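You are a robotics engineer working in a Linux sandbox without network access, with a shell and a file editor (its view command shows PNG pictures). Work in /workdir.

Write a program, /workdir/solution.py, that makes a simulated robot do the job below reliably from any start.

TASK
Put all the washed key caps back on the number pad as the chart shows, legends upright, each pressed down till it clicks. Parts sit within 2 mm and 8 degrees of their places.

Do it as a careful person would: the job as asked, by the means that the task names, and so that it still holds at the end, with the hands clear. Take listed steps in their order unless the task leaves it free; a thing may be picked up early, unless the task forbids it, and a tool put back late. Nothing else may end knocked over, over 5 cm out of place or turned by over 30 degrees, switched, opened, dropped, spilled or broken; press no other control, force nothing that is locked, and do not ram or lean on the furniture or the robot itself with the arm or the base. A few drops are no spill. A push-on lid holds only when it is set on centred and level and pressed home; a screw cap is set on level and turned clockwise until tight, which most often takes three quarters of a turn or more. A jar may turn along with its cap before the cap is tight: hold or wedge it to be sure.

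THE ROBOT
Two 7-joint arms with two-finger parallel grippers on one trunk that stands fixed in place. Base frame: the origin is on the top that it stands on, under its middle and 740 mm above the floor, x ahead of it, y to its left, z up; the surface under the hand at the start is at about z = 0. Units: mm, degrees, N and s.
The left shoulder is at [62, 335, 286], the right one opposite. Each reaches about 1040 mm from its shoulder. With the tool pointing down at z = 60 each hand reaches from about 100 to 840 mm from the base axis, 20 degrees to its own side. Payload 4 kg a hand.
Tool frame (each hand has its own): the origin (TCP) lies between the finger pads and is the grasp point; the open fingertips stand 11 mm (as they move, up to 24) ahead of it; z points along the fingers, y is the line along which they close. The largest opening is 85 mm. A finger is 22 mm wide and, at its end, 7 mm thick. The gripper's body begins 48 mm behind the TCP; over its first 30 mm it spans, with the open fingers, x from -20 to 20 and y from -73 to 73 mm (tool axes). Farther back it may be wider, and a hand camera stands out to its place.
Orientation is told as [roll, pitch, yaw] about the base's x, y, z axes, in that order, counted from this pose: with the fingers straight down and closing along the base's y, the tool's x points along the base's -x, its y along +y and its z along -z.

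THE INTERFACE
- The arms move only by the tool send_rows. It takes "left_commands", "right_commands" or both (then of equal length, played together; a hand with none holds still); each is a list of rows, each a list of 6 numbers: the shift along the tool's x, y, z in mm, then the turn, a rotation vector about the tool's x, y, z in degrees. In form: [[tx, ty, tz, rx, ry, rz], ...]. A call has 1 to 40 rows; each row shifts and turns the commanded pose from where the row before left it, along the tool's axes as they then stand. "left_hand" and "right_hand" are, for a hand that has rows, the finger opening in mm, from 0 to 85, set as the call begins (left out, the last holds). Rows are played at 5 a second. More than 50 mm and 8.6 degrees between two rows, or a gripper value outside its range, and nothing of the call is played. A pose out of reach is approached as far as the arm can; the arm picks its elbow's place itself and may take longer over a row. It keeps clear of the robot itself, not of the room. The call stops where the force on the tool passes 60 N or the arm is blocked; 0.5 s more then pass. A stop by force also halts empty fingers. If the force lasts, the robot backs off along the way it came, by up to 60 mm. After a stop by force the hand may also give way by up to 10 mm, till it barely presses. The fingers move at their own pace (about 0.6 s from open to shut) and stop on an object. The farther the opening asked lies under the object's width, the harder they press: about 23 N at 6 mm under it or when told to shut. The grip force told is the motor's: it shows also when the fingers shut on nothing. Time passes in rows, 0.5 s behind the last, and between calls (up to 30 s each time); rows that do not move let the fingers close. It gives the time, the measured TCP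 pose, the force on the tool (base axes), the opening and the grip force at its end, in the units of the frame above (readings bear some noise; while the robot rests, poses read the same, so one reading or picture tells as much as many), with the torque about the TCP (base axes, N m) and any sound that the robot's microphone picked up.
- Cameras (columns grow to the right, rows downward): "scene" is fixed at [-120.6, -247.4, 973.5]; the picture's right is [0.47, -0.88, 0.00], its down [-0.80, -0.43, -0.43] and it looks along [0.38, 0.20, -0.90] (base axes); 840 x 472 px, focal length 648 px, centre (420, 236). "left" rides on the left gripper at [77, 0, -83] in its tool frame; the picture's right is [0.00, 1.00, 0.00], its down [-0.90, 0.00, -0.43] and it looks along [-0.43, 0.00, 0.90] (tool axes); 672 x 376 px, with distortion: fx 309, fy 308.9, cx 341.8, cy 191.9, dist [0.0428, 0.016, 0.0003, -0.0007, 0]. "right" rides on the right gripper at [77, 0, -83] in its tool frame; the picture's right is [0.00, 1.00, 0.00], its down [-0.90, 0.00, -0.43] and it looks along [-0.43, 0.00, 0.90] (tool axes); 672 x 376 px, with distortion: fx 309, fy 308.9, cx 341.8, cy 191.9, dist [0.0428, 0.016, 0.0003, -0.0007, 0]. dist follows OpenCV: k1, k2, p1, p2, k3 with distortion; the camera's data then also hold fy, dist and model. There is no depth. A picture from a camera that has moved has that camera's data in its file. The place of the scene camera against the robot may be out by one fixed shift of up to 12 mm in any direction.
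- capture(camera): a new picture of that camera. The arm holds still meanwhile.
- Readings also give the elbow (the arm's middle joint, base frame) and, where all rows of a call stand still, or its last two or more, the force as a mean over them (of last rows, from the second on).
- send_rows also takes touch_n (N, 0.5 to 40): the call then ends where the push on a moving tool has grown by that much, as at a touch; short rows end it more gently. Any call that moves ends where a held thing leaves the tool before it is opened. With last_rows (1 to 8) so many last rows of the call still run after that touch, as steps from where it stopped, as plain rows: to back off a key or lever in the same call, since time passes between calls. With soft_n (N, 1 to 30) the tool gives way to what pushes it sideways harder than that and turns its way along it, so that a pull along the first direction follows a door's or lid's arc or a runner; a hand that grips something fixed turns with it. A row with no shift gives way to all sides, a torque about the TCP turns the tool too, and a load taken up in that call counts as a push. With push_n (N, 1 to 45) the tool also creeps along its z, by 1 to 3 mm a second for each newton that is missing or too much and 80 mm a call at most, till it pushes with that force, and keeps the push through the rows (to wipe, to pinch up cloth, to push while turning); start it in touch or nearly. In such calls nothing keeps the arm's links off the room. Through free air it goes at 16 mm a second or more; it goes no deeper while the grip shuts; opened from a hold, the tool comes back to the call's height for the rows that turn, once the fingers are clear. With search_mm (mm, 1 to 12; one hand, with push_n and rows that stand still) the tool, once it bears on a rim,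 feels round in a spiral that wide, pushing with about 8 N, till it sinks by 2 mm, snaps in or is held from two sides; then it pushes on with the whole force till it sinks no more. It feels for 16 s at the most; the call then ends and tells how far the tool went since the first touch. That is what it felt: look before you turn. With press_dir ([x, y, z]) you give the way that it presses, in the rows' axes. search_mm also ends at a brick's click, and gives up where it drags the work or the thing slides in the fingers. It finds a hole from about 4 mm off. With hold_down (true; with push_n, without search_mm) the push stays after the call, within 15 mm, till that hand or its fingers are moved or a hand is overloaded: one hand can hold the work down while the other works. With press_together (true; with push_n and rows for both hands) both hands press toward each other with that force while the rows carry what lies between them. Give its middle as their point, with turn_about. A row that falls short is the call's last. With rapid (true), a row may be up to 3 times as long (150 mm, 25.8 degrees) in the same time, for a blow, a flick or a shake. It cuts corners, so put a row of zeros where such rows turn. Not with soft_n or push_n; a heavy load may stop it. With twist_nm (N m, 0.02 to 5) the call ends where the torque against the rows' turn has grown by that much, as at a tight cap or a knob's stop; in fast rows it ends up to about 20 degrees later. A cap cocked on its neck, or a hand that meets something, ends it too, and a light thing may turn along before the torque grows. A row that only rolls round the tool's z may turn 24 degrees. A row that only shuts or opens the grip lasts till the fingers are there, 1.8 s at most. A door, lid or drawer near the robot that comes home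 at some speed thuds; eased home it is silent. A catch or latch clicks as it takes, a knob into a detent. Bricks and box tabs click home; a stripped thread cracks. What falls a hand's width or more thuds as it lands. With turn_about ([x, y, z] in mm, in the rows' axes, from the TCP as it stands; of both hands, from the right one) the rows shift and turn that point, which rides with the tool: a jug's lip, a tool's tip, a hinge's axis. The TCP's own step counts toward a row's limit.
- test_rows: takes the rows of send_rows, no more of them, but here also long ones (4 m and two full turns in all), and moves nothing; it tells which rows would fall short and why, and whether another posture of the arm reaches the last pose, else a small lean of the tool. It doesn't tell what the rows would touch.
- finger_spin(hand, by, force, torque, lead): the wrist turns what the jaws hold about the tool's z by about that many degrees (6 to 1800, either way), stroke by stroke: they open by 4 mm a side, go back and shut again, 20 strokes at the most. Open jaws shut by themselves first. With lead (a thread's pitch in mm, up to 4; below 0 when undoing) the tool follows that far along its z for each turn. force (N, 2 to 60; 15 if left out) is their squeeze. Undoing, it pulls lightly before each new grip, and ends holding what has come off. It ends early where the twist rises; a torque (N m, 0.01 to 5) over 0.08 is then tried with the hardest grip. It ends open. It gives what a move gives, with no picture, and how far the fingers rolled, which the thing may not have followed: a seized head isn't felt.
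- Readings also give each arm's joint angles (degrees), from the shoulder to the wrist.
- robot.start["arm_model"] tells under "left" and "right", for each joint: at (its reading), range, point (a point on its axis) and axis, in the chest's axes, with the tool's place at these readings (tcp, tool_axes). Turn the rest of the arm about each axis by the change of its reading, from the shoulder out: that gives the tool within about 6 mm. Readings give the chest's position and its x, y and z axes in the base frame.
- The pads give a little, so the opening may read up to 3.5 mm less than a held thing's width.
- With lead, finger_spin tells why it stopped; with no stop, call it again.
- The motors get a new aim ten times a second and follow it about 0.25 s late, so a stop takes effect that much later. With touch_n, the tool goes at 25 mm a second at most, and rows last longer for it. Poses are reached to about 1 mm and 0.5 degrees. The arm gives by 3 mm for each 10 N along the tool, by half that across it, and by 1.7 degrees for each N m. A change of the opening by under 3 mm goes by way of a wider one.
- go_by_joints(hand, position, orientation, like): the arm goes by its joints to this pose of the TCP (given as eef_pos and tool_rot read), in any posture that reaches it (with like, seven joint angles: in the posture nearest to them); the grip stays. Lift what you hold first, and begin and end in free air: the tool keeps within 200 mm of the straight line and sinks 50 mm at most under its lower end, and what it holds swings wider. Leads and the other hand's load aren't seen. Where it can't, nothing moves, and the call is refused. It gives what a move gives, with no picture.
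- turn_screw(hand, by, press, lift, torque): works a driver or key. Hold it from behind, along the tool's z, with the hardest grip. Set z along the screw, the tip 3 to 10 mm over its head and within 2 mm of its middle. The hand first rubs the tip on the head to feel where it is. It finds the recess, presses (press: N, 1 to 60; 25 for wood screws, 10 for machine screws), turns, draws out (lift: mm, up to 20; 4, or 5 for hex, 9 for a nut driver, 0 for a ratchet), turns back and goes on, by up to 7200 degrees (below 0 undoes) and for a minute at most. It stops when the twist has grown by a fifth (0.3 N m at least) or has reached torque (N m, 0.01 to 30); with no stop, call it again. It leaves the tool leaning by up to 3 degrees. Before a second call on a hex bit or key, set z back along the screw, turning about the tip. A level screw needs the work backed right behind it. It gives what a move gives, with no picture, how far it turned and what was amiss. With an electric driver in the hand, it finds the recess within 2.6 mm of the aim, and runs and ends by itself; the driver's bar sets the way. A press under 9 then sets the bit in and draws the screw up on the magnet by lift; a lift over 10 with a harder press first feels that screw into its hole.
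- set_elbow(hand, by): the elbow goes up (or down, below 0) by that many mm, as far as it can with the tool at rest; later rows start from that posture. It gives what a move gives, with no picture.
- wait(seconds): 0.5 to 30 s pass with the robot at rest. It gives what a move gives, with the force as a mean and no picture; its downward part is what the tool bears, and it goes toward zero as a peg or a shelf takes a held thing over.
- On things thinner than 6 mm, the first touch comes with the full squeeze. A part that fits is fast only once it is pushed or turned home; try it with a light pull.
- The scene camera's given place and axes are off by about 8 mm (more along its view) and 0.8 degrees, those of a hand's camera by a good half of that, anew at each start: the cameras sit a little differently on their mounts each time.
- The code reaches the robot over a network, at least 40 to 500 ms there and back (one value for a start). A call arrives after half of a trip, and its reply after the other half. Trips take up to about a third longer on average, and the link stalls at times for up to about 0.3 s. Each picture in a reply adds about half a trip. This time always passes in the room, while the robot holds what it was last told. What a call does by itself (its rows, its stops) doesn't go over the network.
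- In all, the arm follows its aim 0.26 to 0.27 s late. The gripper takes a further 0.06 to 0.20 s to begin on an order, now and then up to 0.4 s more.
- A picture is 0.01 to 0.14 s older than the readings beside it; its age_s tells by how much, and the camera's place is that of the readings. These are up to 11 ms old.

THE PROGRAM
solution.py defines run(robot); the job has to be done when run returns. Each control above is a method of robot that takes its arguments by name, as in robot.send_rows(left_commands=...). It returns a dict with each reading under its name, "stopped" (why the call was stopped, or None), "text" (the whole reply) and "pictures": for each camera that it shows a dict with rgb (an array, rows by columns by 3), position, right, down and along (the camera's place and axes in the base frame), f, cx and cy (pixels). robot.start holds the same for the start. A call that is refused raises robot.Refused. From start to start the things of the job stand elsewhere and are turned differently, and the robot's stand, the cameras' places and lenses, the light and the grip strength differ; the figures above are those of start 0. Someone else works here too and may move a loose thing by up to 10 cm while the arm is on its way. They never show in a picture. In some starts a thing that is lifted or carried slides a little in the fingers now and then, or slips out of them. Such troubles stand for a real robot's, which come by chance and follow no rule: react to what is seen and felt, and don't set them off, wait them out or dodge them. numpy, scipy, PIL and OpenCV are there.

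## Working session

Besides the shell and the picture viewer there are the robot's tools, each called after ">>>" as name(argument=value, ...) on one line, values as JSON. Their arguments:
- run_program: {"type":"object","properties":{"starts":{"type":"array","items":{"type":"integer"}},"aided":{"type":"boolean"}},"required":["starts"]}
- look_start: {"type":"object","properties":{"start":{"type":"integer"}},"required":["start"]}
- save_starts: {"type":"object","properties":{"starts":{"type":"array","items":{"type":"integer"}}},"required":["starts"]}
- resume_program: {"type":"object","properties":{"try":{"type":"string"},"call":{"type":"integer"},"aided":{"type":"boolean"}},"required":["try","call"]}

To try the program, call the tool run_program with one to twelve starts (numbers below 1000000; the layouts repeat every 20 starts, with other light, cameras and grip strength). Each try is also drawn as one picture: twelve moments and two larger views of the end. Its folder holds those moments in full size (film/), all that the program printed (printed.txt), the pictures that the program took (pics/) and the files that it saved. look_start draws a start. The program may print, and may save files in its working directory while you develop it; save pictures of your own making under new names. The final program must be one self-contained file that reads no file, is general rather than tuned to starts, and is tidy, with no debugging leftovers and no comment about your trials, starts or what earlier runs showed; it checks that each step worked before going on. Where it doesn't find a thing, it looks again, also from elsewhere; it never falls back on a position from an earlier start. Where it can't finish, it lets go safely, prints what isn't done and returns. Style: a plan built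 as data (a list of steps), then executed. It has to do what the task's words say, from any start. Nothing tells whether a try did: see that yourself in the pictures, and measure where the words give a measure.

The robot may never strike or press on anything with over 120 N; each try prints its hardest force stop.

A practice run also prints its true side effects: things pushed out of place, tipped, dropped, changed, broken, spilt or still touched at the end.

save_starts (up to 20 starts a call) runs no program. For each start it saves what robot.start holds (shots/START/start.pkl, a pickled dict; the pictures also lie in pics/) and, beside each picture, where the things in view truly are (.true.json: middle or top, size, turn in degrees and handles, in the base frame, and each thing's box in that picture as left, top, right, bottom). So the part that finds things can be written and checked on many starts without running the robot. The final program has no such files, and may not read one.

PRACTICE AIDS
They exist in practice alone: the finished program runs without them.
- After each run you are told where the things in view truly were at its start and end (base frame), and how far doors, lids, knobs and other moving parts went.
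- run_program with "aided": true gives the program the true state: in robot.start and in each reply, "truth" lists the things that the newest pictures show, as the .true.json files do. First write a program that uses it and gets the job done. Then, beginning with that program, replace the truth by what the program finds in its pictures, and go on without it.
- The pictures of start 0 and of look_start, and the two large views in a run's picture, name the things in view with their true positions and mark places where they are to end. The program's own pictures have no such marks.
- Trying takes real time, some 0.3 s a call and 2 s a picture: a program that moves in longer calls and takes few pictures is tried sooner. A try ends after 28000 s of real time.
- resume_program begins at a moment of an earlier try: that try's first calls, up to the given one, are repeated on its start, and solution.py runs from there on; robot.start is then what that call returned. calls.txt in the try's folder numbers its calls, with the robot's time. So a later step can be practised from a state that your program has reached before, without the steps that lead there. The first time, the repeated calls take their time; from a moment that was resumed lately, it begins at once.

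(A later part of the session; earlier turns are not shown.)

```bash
SEATS = {name: np.array([(key.column - 1.5) * PITCH, (2 - key.row) * PITCH, 0]) for name, key in KEYS.items()}
SHADES = {"cream": 1.0, "grey": 0.6, "blue": 0.2}


def rim_marks(view, placed, names, reach):
    """Measures those outer edges of the seats' rims that stand against the dark plate.

    Also tells which marks should have shown. There are twelve for each seat.
    """
    seat, side, step = grid(range(len(names)), range(4), (-3.5, 0, 3.5)).T
    outward = np.array([X, Y, -X, -Y])[side.astype(int)]
    along = np.cross(Z, outward)
    local = np.array([SEATS[name] for name in names])[seat.astype(int)] + RIM * outward + step[:, None] * along
    points, outward, along = apply(placed, local), outward @ placed[:3, :3].T, along @ placed[:3, :3].T
    pixels, normals, steps, fall = edge_profiles(view, view.gray, points, outward, along, reach)
    offset, strength = peak_offsets(steps, fall)
    wanted = (np.sum((view.eye - points) * outward, 1) < 0) & view.clear(pixels)
    found = wanted & (strength > max(12, 0.3 * np.percentile(strength, 75)))
    return Marks(view, local, pixels + (offset - view.glow)[:, None] * normals, normals, 1.0 * found), wanted


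@dataclass
class Pad:
    """The number pad, and the names of the caps that are on it."""
    pose: np.ndarray
    seated: list = field(default_factory=list)

    @property
    def centre(self):
        return self.pose[:3, 3]

    @property
    def free(self):
        return [name for name in KEYS if name not in self.seated]

    def cap(self, name, height=SEATED):
        """The cap on or over its seat."""
        return Cap(SHAPES[KEYS[name].shape], self.pose @ pose(position=SEATS[name] + height * Z), name)

    def body(self, top=2.5):
        return box(self.pose, (-42.5, -52.5, -RIM_HEIGHT), (42.5, 61.5, top))

    def boxes(self):
        rims, lamp_bar = box(self.pose, (-35, -44, -5), (35, 44, 0)), box(self.pose, (-42.5, 49, -5), (42.5, 61.5, 2.5))
        return [self.body(-2.5), rims, lamp_bar] + [self.cap(name).box() for name in self.seated]

    def patterns(self):
        """How it looks from above, a pixel a mm, at the height of the rims and of the caps' tops."""
        local = np.stack(np.meshgrid(*[np.arange(-70, 70.1)] * 2), -1)
        plate = np.maximum(np.abs(local[..., 0]) - 40, np.abs(local[..., 1] - 4) - 56)
        rims, tops, keys = np.zeros((3, *plate.shape), np.float32)
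        for name in self.free:
            rims += np.exp(-((np.abs(local - SEATS[name][:2]).max(-1) - 4.9) / 1.6) ** 2)
        for name in self.seated:
            cap, off = self.cap(name), local - SEATS[name][:2]
            ink = pixel_values(legends()[name], (off - cap.shape.face[0, 0, :2]) * [LEGEND_SCALE, -LEGEND_SCALE])
            tops += np.all(np.abs(off) < cap.shape.top_half, -1) * (SHADES[KEYS[name].colour] + 0.6 * ink)
            keys += np.all(np.abs(off) < cap.shape.half + 0.5, -1)
        bare = (plate < 0) & (keys == 0)
        rims[(plate > 8) & (plate < 13)] = 0.1
        rims[bare] -= rims.sum() / bare.sum()
        tops[keys > 0] -= tops.sum() / max(keys.sum(), 1)
        share = len(self.seated) / len(KEYS)
        return [(RIM_HEIGHT, rims, 1 - share), (RIM_HEIGHT + SEATED + CAP_TOP, tops, share)]

    def spot(self, view, radius):
        """How well the picture shows the pad within the radius of where it was, and its pose there, roughly."""
        cells = np.stack(np.meshgrid(*[np.arange(-radius - 70, radius + 70.1)] * 2), -1) + self.centre[:2]
        layers = []
        for height, pattern, weight in self.patterns():
            if weight:
                points = at_height(cells, height)
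                plan = np.log(np.maximum(view.sample(points), 0) + 10)
                plan[~view.clear(view.project(points))] = np.median(plan)
                layers.append((plan, pattern, weight))
        found = []
        for yaw in range(0, 360, 3):
            spin = cv2.getRotationMatrix2D((70, 70), -yaw, 1)
            scores = sum(weight * cv2.matchTemplate(plan, cv2.warpAffine(pattern, spin, (141, 141)), cv2.TM_CCOEFF_NORMED)
                         for plan, pattern, weight in layers)
            _, score, _, (i, j) = cv2.minMaxLoc(scores)
            found.append((score, pose(turn(Z, yaw), [*cells[j + 70, i + 70], RIM_HEIGHT])))
        return max(found, key=lambda option: option[0])

    def rim_marks(self, view, reach):
        view = view.behind(self.cap(name).corners(1.12) for name in self.seated)
        return rim_marks(view, self.pose, self.free, reach)

    def marks(self, view, reach):
        """Measures the free seats' rims, and the top edges and the legends of the seated caps."""
        found = [self.rim_marks(view, reach)[0]] if self.free else []
        for cap in map(self.cap, self.seated):
            edges = edge_marks(view, cap.shape, cap.pose, min(reach / 2, 1.5))
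            edges.weights *= (edges.local[:, 2] > CAP_TOP - 0.5) * (0.1 if reach > 2 else 0.02)
            legend = legend_marks(view, cap.name, cap.pose)
            legend.weights *= 0.3
            found += [replace(marks, local=marks.local + SEATS[cap.name] + SEATED * Z) for marks in (edges, legend)]
        return found

    def check(self, views):
        """For each seat that shows: whether it looks as it should, empty or with its cap on and upright."""
        out, good, wanted = {}, 0, 0
        for view in views if self.free else []:
            marks, shown = self.rim_marks(view, 1.5)
            good += ((np.abs(marks.misses(self.pose)) < 0.8) & (marks.weights > 0)).reshape(-1, 12).sum(1)
            wanted += shown.reshape(-1, 12).sum(1)
            out = {name: good[i] > 0.6 * wanted[i] for i, name in enumerate(self.free) if wanted[i] >= 3}
        for name in self.seated:
            match, shown = legend_matches(views, self.cap(name), [(name, 0)])
            if shown > 0.15:
                out[name] = match[0] > 0.6
        return out

    def track(self, views):
        """Fits the pose to the pictures, for the pad stands loose. Tells whether they bear it out."""
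        for attempt in range(len(views) + 1):
            start = self.spot(views[attempt - 1], 30)[1] if attempt else self.pose
            start = shifted(start, (RIM_HEIGHT - start[2, 3]) * Z)
            start = turned_towards(start, start[:3, 2], Z, start[:3, 3])
            placed = align(lambda placed, reach: [marks for view in views for marks in Pad(placed, self.seated).marks(view, reach)],
                           start, near_pose(start, (10, 10, 0.25, 0.02, 0.02, 10)), (4, 3, 2, 1.5, 1.5))
            right = list(Pad(placed, self.seated).check(views).values())
            if sum(right) >= max(5, 0.74 * len(right)):
                self.pose = placed
                return True
        return False


def calibrate_camera(views, pad):
    """From views all round the empty pad: its pose, the error in the camera's given place, and its glow."""
    seats = np.array(list(SEATS.values()))
    spotted = [pad.spot(view, 35) for view in views]
    guess = max(spotted, key=lambda found: found[0])[1]
    seen = np.array([view.project(apply(placed, seats)) for view, (_, placed) in zip(views, spotted)])

    def place(values):
        for view in views:
            view.pose = view.given @ twist(values[3:9])
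        return guess @ pose(turn(Z, values[2]), [*values[:2], 0])

    def seat_errors(values):
        placed = apply(place([*values, 0, 0, 0]), seats)
        return np.ravel([view.project(placed) for view in views] - seen)

    def rim_errors(values, found):
        placed = place(values)
        return [(marks.misses(placed) + values[9])[marks.weights > 0] for marks in found]

    values = np.append(least_squares(seat_errors, np.zeros(6), loss="soft_l1", f_scale=1.5).x, [0, 0, 0, 0])
    spread = np.array([30, 30, 30, 6, 6, 8, 1, 1, 1, 1])
    for reach in (5, 4, 3, 2, 1.5, 1.5):
        placed = place(values)
        found = [rim_marks(view, placed, list(KEYS), reach)[0] for view in views]
        values = least_squares(lambda v: np.concatenate(rim_errors(v, found) + [0.3 * v / spread]),
                               values, loss="soft_l1", f_scale=0.3).x
    if sum(np.sum(np.abs(errors) < 0.8) > 60 for errors in rim_errors(values, found)) < 4:
        raise Trouble("the pictures of the pad don't agree")
    return place(values), twist(values[3:9]), values[9]
E
python3 - <<'E'
s=open('/workdir/parts/60_arm.py').read()
a=s.index('def between(')
s=s[:a]+'''def tip_ahead(gap):
    """How far the fingertips stand ahead of the TCP."""
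    return np.interp(gap, (0, 16, 30, 50, 85), (24.0, 24.2, 23.6, 21.1, 11.0))


def finger_points(gap):
    """Points on the last 30 mm of both fingers, in the tool's frame."""
    ends = grid(np.linspace(-11, 11, 7), (0, 3.5, 7), (0,))
    sides = grid((-11, -4, 4, 11), (0, 7), (-5, -10, -16, -23, -30))
    backs = grid((-8, 0, 8), (13,), (-8, -16, -26))
    one = np.vstack([ends, sides, backs]) + [0, gap / 2, tip_ahead(gap)]
    return np.vstack([one, one * [1, -1, 1]])


def finger_hulls(gap):
    """The corners of two hulls that hold the fingers, in the tool's frame."""
    half = gap / 2
    one = np.vstack([grid((-12, 12), (half - 0.5, half + 9), (tip_ahead(gap) + 1,)),
                     grid((-20, 20), (max(half - 12, 0), half + 38), (-32,))])
    return np.array([one, one * [1, -1, 1]])


def hand_balls(gap):
    """Balls (x, y, z, radius) that hold the knuckles, the camera and the wrist, in the tool's frame."""
    half = gap / 2
    knuckles = [(0, half + 10, -22, 17), (0, half + 20, -32, 17), (0, min(half + 32, 58), -50, 19),
                (0, min(half + 42, 58), -70, 19), (0, 20, -75, 24)]
    body = [(0, 0, -125, 46), (-42, 0, -105, 24), (82, 0, -103, 24), (55, 0, -120, 14),
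            (55, 22, -165, 32), (55, -22, -165, 32), (0, 0, -180, 48), (0, 0, -240, 50), (0, 0, -310, 58)]
    return np.vstack([knuckles, np.multiply(knuckles, [1, -1, 1, 1]), body]).astype(float)


def between(a, b, step=40.0):
    """Tool poses on the straight way from a (left out) to b, one for each row of a move."""
    way = untwist(inverse(a) @ b)
    count = int(max(np.linalg.norm(way[:3]) / step, np.linalg.norm(way[3:]) / 7.5)) + 1
    return a @ twist(np.linspace(0, way, count + 1)[1:])


class Arm:
    """One arm with its gripper and camera."""

    def __init__(self, robot, side):
        self.robot, self.side, self.reading = robot, side, robot.start
        self.kinematics = Kinematics(robot.start["arm_model"][side], robot.start["chest position"])
        self.outward = np.sign(self.kinematics.shoulder[1])
        self.level = 0.0                # how much too high the tool's place reads
        self.correction, self.glow = np.eye(4), 0.0
        self.calibrated = False
        self.aim, self.opening = self.tool, self.gap
        self.load = None                # the held cap, in the tool's frame
        self.mounts = [untwist(inverse(self.tool) @ View(robot.start["pictures"][side]).given)]
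        self.note_spine()

    def read(self, name):
        return np.array(self.reading[f"{self.side}_{name}"], float)

    @property
    def tool(self):
        spin = Rotation.from_euler("xyz", self.read("tool_rot"), degrees=True).as_matrix()
        return pose(spin @ TOOL_DOWN, self.read("eef_pos") - self.level * Z)

    @property
    def mount(self):
        """The camera's pose in the tool's frame."""
        return twist(np.median(self.mounts, 0)) @ self.correction

    @property
    def gap(self):
        return float(self.read("finger_gap"))

    @property
    def joints(self):
        return self.read("joint angles")

    @property
    def holding(self):
        return self.opening == 0 and self.gap > 6

    @property
    def clicked(self):
        return "click" in self.reading["text"]

    @property
    def tip_height(self):
        return self.tool[2, 3] - tip_ahead(self.gap)

    def note_spine(self):
        """Notes points along the links and the hand, where the arm waits while the other works."""
        wrist = self.aim[:3, 3] - self.kinematics.hand * self.aim[:3, 2]
        joints = [self.kinematics.shoulder, self.read("elbow"), wrist, self.aim[:3, 3]]
        self.spine = np.vstack([np.linspace(a, b, 6) for a, b in itertools.pairwise(joints)])

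    def set_level(self, error):
        self.level += error
        self.aim = shifted(self.aim, -error * Z)

    def look(self):
        """A picture from the hand's camera, with the fingers and what they hold covered."""
        self.reading = self.robot.capture(camera=self.side)
        picture = self.reading["pictures"][self.side]
        view = View({**picture, "position": np.subtract(picture["position"], self.level * Z)}, self.correction, self.glow)
        self.mounts.append(untwist(inverse(self.tool) @ view.given))
        held = [self.load.moved(self.tool).corners(1.2)] if self.load else []
        return view.behind([*apply(self.tool, finger_hulls(self.gap)), *held])

    def follow(self, tools, opening=None, **options):
        """Sends the tool through the poses; tells whether it got to the last one."""
        if opening is not None:
            self.opening = options[f"{self.side}_hand"] = float(opening)
        for first in range(0, len(tools), 40):
            part = np.array(tools[first:first + 40])
            rows = untwist(inverse(np.concatenate([[self.aim], part[:-1]])) @ part)
            self.reading = self.robot.send_rows(**{f"{self.side}_commands": rows.tolist()}, **options)
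            if self.reading["stopped"] or "out of reach" in self.reading["text"]:
                self.aim = self.tool
                return False
            self.aim = part[-1]
        return True

    def move(self, *tools, **options):
        """Goes straight to each of the poses in turn."""
        way = [between(a, b) for a, b in itertools.pairwise([self.aim, *tools])]
        if not self.follow(np.concatenate(way), **options):
            raise Trouble(f"the {self.side} arm stopped on its way ({self.reading['stopped']})")

    def rise(self, by, **options):
        self.move(shifted(self.aim, by * Z), **options)

    def grip(self, opening):
        self.follow([self.aim] * 3, opening)

    def feel(self, start, by, force, step):
        """Goes down from start by so much, in rows of that step; tells whether it touched something."""
        way = [*between(self.aim, start), *between(start, shifted(start, -by * Z), step)]
        touched = not self.follow(way, touch_n=force)
        if touched:
            self.aim = shifted(start, (self.tool[2, 3] - start[2, 3]) * Z)
        return touched

    def lower(self, tool, last, step, force=3):
        """Feels its way straight down to the pose; gives how far over it the tool stopped.

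        Before the last mm it makes up for what the tool is seen to lag behind sideways.
        """
        above = self.aim[2, 3] - tool[2, 3]
        if not self.feel(shifted(tool, above * Z), above - last, force, 5):
            lag = (self.aim - self.tool)[:3, 3] * [1, 1, 0]
            self.feel(shifted(self.aim, 0.7 * lag), last, force, step)
        return self.tool[2, 3] - tool[2, 3]

    def swing(self, tool):
        """Goes by the joints to the pose, in the posture that the plans assume."""
        joints = self.kinematics.solve(tool[None])[0][0]
        angles = Rotation.from_matrix(tool[:3, :3] @ TOOL_DOWN).as_euler("xyz", degrees=True)
        try:
            self.reading = self.robot.go_by_joints(hand=self.side, position=(tool[:3, 3] + self.level * Z).tolist(),
                                                   orientation=angles.tolist(), like=joints.tolist())
        except self.robot.Refused:
            count = int(np.abs(joints - self.joints).max() / 12) + 3
            self.move(*self.kinematics.place(np.linspace(self.joints, joints, count)[1:-1])[0], tool)
            return
        self.aim = self.tool if self.reading["stopped"] else tool
        if self.reading["stopped"]:
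            raise Trouble(f"the {self.side} arm stopped on its way ({self.reading['stopped']})")
'''
open('/workdir/parts/60_arm.py','w').write('\n'+s.lstrip('\n').join(['\n','']))
E
cat > parts/70_room.py <<'E'


# ---------------------------------------------------------------- the room

LOW_THINGS = 27     # no mat, loose cap or seated cap stands higher
FURNITURE = 100     # whatever else is on the table is taken to be this high,
CHART_LEVELS = np.arange(0, 290, 20)    # but for the charts, which lean back behind the pad
CHART_SLOPE = 1.43
LOOK_HEIGHT = 50    # how far over its grip the hand takes a last look


class Room:
    """What the hands must keep clear of."""

    def __init__(self, arms):
        self.arms = arms
        self.stand = [Post(np.zeros(2), 50, 72), box(np.eye(4), (-90, -24, 70), (79, 24, 98)),
                      box(np.eye(4), (-15, -25, 0), (35, 25, 900)),
                      *(Post(arm.kinematics.shoulder[:2], 55, 350) for arm in arms)]
        self.chart_line = 350.0
        self.set_floor(np.zeros(CELLS.shape[:2], bool))

    def set_floor(self, floor):
        """Takes the cells that are known to bear low things at most."""
        self.floor = floor
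        behind = np.logical_or.accumulate(~floor & (CELLS[..., 0] > self.chart_line))
        chart = np.cumsum(behind, 0) * CELL * CHART_SLOPE * ~floor
        self.aside = np.dstack([depth_inside(floor), *(depth_inside(chart <= level) for level in CHART_LEVELS)])

    def add_floor(self, thing, margin):
        patch = thing.distance(at_height(CELLS, thing.pose[2, 3])) < margin
        self.set_floor(without_specks(self.floor | patch))

    def distance(self, points, boxes=(), furniture=FURNITURE):
        """From the points to the furniture, the robot's own stand and the given boxes."""
        over = np.maximum(points[..., 2:] - [furniture, *(CHART_LEVELS + 25)], 0)
        out = np.hypot(cell_values(self.aside, points), over).min(-1)
        low, high = points.reshape(-1, 3).min(0), points.reshape(-1, 3).max(0)
        for thing in [*self.stand, *boxes]:
            corners = thing.corners()
            if np.all(corners.min(0) < high + 70) and np.all(corners.max(0) > low - 70):
                out = np.minimum(out, thing.distance(points))
        return out

    def in_sight(self, eyes, targets):
        """Whether the robot's stand leaves the lines of sight free."""
        free = True
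        for share in np.linspace(0, 0.9, 10):
            points = eyes + share * (targets - eyes)
            free = free & np.all([thing.distance(points) > 8 for thing in self.stand], 0)
        return free

    def finger_room(self, tools, gap, boxes):
        points = apply(tools, finger_points(gap))
        return np.minimum(self.distance(points, boxes, 0), points[..., 2]).min(-1)

    def arm_room(self, arm, joints, gap, ground, boxes=(), furniture=FURNITURE):
        """The room that is left round the hand and the forearm."""
        tools, elbow, wrist = arm.kinematics.place(joints)
        balls = hand_balls(gap)
        forearm = wrist[:, None] + np.linspace(0.2, 1, 5)[:, None] * (elbow - wrist)[:, None]
        points = np.concatenate([apply(tools, balls[:, :3]), forearm], 1)
        room = np.minimum(self.distance(points, boxes, furniture), points[..., 2] - ground)
        for other in self.arms:
            if other is not arm:
                room = np.minimum(room, np.linalg.norm(points[:, :, None] - other.spine, axis=-1).min(-1) - 60)
        return (room - np.concatenate([balls[:, 3], [48] * 5])).min(1)

    def air(self, arm, joints, gap):
        """For postures on the way: above 0 where the hand and what it holds are clear of everything."""
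        ends = grid((-14, 14), (-gap / 2 - 7, gap / 2 + 7), (tip_ahead(gap),))
        ends = np.vstack([ends, arm.load.corners()]) if arm.load else ends
        ends = apply(arm.kinematics.place(joints)[0], ends)
        return np.min([self.arm_room(arm, joints, gap, LOW_THINGS) - 4, self.distance(ends).min(1) - 6,
                       ends[..., 2].min(1) - LOW_THINGS - (8 if arm.load else 18)], 0)

    def ease(self, arm, tools, gap):
        """For poses in free air: above 0 where the arm takes them readily."""
        joints, margin = arm.kinematics.solve(tools)
        able = margin > 0
        if able.any():
            margin[able] = np.minimum(margin[able], self.air(arm, joints[able], gap))
        return margin

    def descent(self, arm, tools, gap, boxes, furniture):
        """For poses low down: the room left on the way down to them, and how far above free air begins."""
        room = np.inf
        for height in (0, LOOK_HEIGHT / 2, LOOK_HEIGHT):
            joints, margin = arm.kinematics.solve(shifted(tools, height * Z))
            room = np.minimum(np.minimum(room, margin), self.arm_room(arm, joints, gap, 0, boxes, furniture))
        heights = LOOK_HEIGHT + np.array([0, 25, 55, 90])
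        free = np.array([self.ease(arm, shifted(tools, height * Z), gap) > 0 for height in heights])
        return np.where(free.any(0), room, -1), heights[free.argmax(0)]

    def route(self, arm, goal):
        """Tool poses that lead to the goal through free air, when the arm goes by its joints."""
        start, end = arm.joints, arm.kinematics.solve(goal[None])[0][0]
        ends = np.array([arm.aim[:3, 3], goal[:3, 3]])
        tight = self.air(arm, np.array([start, end]), arm.gap)

        def free(a, b):
            count = int(np.abs((b - a) * [2, 2, 2, 2, 1, 1, 0.6]).max() / 5) + 3
            joints = np.linspace(a, b, count)
            tcp = arm.kinematics.place(joints)[0][:, :3, 3]
            astray = np.linalg.norm(tcp - np.linspace(tcp[0], tcp[-1], count), axis=1).max()
            sinks = min(tcp[0, 2], tcp[-1, 2]) - tcp[:, 2].min()
            least = np.minimum(tight + 0.1 * np.linalg.norm(tcp[:, None] - ends, axis=-1), 0).min(1) - 2
            return astray < 170 and sinks < 40 and np.all(self.air(arm, joints, arm.gap) > least)

        if free(start, end):
            return [goal]
        stops = np.vstack([grid((230, 300, 360), range(-440, 441, 110), (110, 200, 330)),
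                           ends + 50 * Z, ends + 120 * Z, ends.mean(0) + 70 * Z])
        spins = [arm.aim[:3, :3], goal[:3, :3], *(turn(Z, np.arange(0, 360, 45)) @ TOOL_DOWN)]
        vias = pose(np.array(spins), stops[:, None]).reshape(-1, 4, 4)
        vias = vias[self.ease(arm, vias, arm.gap) > 3]
        joints = arm.kinematics.solve(vias)[0]
        out, back = (np.linalg.norm((joints - there) * [2, 2, 2, 2, 1, 1, 0.4], axis=1) for there in (start, end))
        for i in np.argsort(out + back)[:120]:
            if free(start, joints[i]) and free(joints[i], end):
                return [vias[i], goal]
        firsts = [i for i in np.argsort(out)[:80] if free(start, joints[i])][:12]
        lasts = [i for i in np.argsort(back)[:80] if free(joints[i], end)][:12]
        for i, j in itertools.product(firsts, lasts):
            if free(joints[i], joints[j]):
                return [vias[i], vias[j], goal]
        raise Trouble(f"the {arm.side} arm finds no free way")

    def viewpoints(self, arm, target, distance):
        """Tool poses from which the hand's camera sees the target, and a cost for each."""
        yaw, lean, slant, far = grid(range(0, 360, 15), (-15, 0, 15, 30), (14, 26), (1, 1.25, 1.6)).T
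        spin = turn(Z, yaw) @ TOOL_DOWN @ turn(Y, -lean)
        in_tool = arm.mount[:3, 3] + (distance * far)[:, None] * (turn(Y, -slant) @ Z)
        tools = pose(spin, target - np.einsum("nij,nj->ni", spin, in_tool))
        ease = self.ease(arm, tools, arm.gap if arm.load else 85)
        eyes = (tools @ arm.mount)[:, :3, 3]
        screened = self.distance(eyes + 0.7 * (target - eyes)) < 5
        good = (ease > 2) & self.in_sight(eyes, target)
        cost = np.abs(lean) / 15 + 8 * (far - 1) + np.abs(slant - 26) / 24 + np.maximum(12 - ease, 0) / 6 + 4 * screened
        return tools[good], cost[good]

    def overview(self, arms, cells, earlier, count):
        """Arms and tool poses that between them show each of the cells several times.

        The cameras keep away from the earlier places.
        """
        x, y, yaw, lean = grid(range(160, 461, 60), range(-560, 481, 65), range(0, 360, 30), (-15, 0, 15)).T
        tools = pose(turn(Z, yaw) @ TOOL_DOWN @ turn(Y, -lean), np.column_stack([x, y, 175 + 0 * x]))
        options, cameras = [], []
        for arm in arms:
            easy = tools[(self.ease(arm, tools, 85) > 8) & (len(arms) == 1 or y * arm.outward > -150)]
            options += [(arm, tool) for tool in easy]
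            cameras.append(easy @ arm.mount)
        cameras = np.concatenate(cameras)
        eyes = cameras[:, None, :3, 3]
        across, down, along = np.moveaxis(apply(inverse(cameras), cells), -1, 0)
        shows = (np.abs(across) < along) & (np.abs(down + 0.06 * along) < 0.5 * along)
        shows &= (angle_between(eyes - cells, Z) < 49) & self.in_sight(eyes, cells)
        fresh = np.all(np.linalg.norm(eyes - np.reshape(earlier, (-1, 3)), axis=-1) > 20, 1)
        worth, chosen = np.ones(len(cells)), []
        for _ in range(count):
            best = (shows @ worth * (0.5 + 0.5 * fresh)).argmax()
            chosen.append(options[best])
            worth[shows[best]] *= 0.45
            shows[np.linalg.norm(eyes - eyes[best], axis=-1)[:, 0] < 70] = False
        return chosen
E
cat > parts/75_grip.py <<'E'


# ---------------------------------------------------------------- the grips

MOST_LEAN = 62
SEAT_HOVER = 23     # how high over its seat a stem waits while the camera looks
LEAST_DEPTH = 1.8   # a stem that is this far in drops into its seat when it is let go


@dataclass
class Grip:
    arm: Arm
    hold: np.ndarray    # the tool's pose in the cap's frame
    opening: float
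    hover: float        # how far above it free air begins
    straight: bool      # whether the cap can go to its seat this way
    cost: float


@cache
def straight_holds():
    """Fingertip poses, in a cap's frame, that hold only the top of its sides, with their costs."""
    slide, depth = grid((0, -3, 3, -6, 6), (4.2, 3.2)).T
    return pose(TOOL_DOWN, np.outer(slide, X) + np.outer(CAP_TOP - depth, Z)), np.abs(slide) / 2.5 + 2 * (4.2 - depth)


@cache
def slanting_holds():
    """Fingertip poses, in a cap's frame, that hold its sides from any direction, with their costs."""
    lean, x, z = grid(np.arange(-180, 180, 7.5), range(-8, 9, 2), range(-4, 9, 2)).T
    tips = pose(TOOL_DOWN @ turn(Y, lean), np.outer(x, X) + np.outer(z, Z))
    side = apply(inverse(tips), grid(np.arange(-8.5, 9), (0,), np.arange(SKIRT + 0.5, CAP_TOP)))
    area = np.sum((np.abs(side[..., 0]) < 11) & (side[..., 2] < 0), 1)
    return tips[area >= 25], 150 / area[area >= 25]


def layings(shape, holds, gap):
    """For each way to rest and each hold: the tool's pose over a surface at the origin, and a cost."""
    rests = shape.rests[(shape.height(shape.rests) < 12) & (shape.rests[:, 2, 2] > -0.5)]
    rests = pose(rests, np.outer(shape.height(rests), Z))[:, None]
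    tools = rests @ holds
    lowest = apply(tools, grid((-11, 11), (-gap / 2 - 7, gap / 2 + 7), (tip_ahead(gap),)))[..., 2].min(-1)
    cost = 0.08 * tilt_of(rests) + (lean_of(tools) / 40) ** 2 + np.maximum(3 - lowest, 0) / 2
    camera_low = (tools[..., 2, 0] < -np.sin(np.radians(42)))
    return tools, np.where((lowest > 1.2) & (lean_of(tools) < MOST_LEAN) & ~camera_low, cost, np.inf)


def over_seat(pad, held, height=0.0):
    """The tool's pose that holds the cap's stem so high over its seat. A slight slant is left to the seat."""
    tool = pad.cap(held.name, CAP_TOP).pose @ inverse(held.pose)
    stem = apply(pad.pose, SEATS[held.name][None])[0]
    return shifted(turned_towards(tool, tool[:3, 2], -Z, stem, 2.5), height * Z)


def find_grips(room, pad, cap, straight, boxes, furniture):
    """The grips on a cap that an arm can take."""
    tips, tip_costs = straight_holds() if straight else slanting_holds()
    for quarter, spare in itertools.product(range(4), (7, 4)):
        width = 2 * cap.shape.half[1 - quarter % 2]
        holds = pose(turn(Z, 90 * quarter)) @ tips @ pose(position=-tip_ahead(width - 2) * Z)
        lean = lean_of(cap.pose @ holds)
        costs = tip_costs + (lean / 40) ** 2 + (spare < 7) + 2 * (width > 20)
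        if not straight:
            costs = costs + layings(cap.shape, holds, width + spare)[1].min(0)
        able = (lean < MOST_LEAN) & np.isfinite(costs)
        if not able.any():
            continue
        holds, costs = holds[able], costs[able]
        fingers = np.minimum(*(room.finger_room(cap.pose @ holds, gap, boxes) for gap in (width + spare, width)))
        holds, costs = holds[fingers > 0.8], (costs + np.maximum(3 - fingers, 0))[fingers > 0.8]
        for arm in room.arms if len(holds) else []:
            left, hovers = room.descent(arm, cap.pose @ holds, width + spare, boxes, furniture)
            if straight:
                seats = [over_seat(pad, replace(cap, pose=inverse(hold)), SEAT_HOVER) for hold in holds]
                left = np.minimum(left, room.ease(arm, np.array(seats), width))
            for hold, cost, space, hover in zip(holds, costs, left, hovers):
                if space > 1 and arm.calibrated:
                    yield Grip(arm, hold, width + spare, hover, straight, cost + max(12 - space, 0) / 4)


def find_layings(room, arm, spots, opening, boxes):
    """Tool poses in which the arm can lay its cap on one of the spots, the best first, each with its hover."""
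    tools, costs = layings(arm.load.shape, inverse(arm.load.pose)[None], opening)
    for tool in tools[np.argsort(costs[:, 0])[:np.isfinite(costs).sum()], 0]:
        spread = (pose(turn(Z, np.arange(0, 360, 15)), spots[:, None]) @ tool).reshape(-1, 4, 4)
        left, hovers = room.descent(arm, spread, opening, boxes, FURNITURE)
        left = np.minimum(left, 10 * room.finger_room(spread, opening, boxes))
        way = np.linalg.norm(spread[:, :3, 3] - arm.aim[:3, 3], axis=1) + turn_between(arm.aim, spread)
        for i in np.argsort(way / 100 + np.maximum(15 - left, 0) / 3 + np.repeat(np.arange(len(spots)), 24) / 4)[:60]:
            if left[i] > 1:
                yield spread[i], hovers[i]
E
```

```text
/dev/vda        252G  2.0G   80G   3% /
000_left.json
000_left.png
000_right.json
000_right.png
000_scene.json
000_scene.png
009_right.json
009_right.png
14M	runs/009_start0/pics
```

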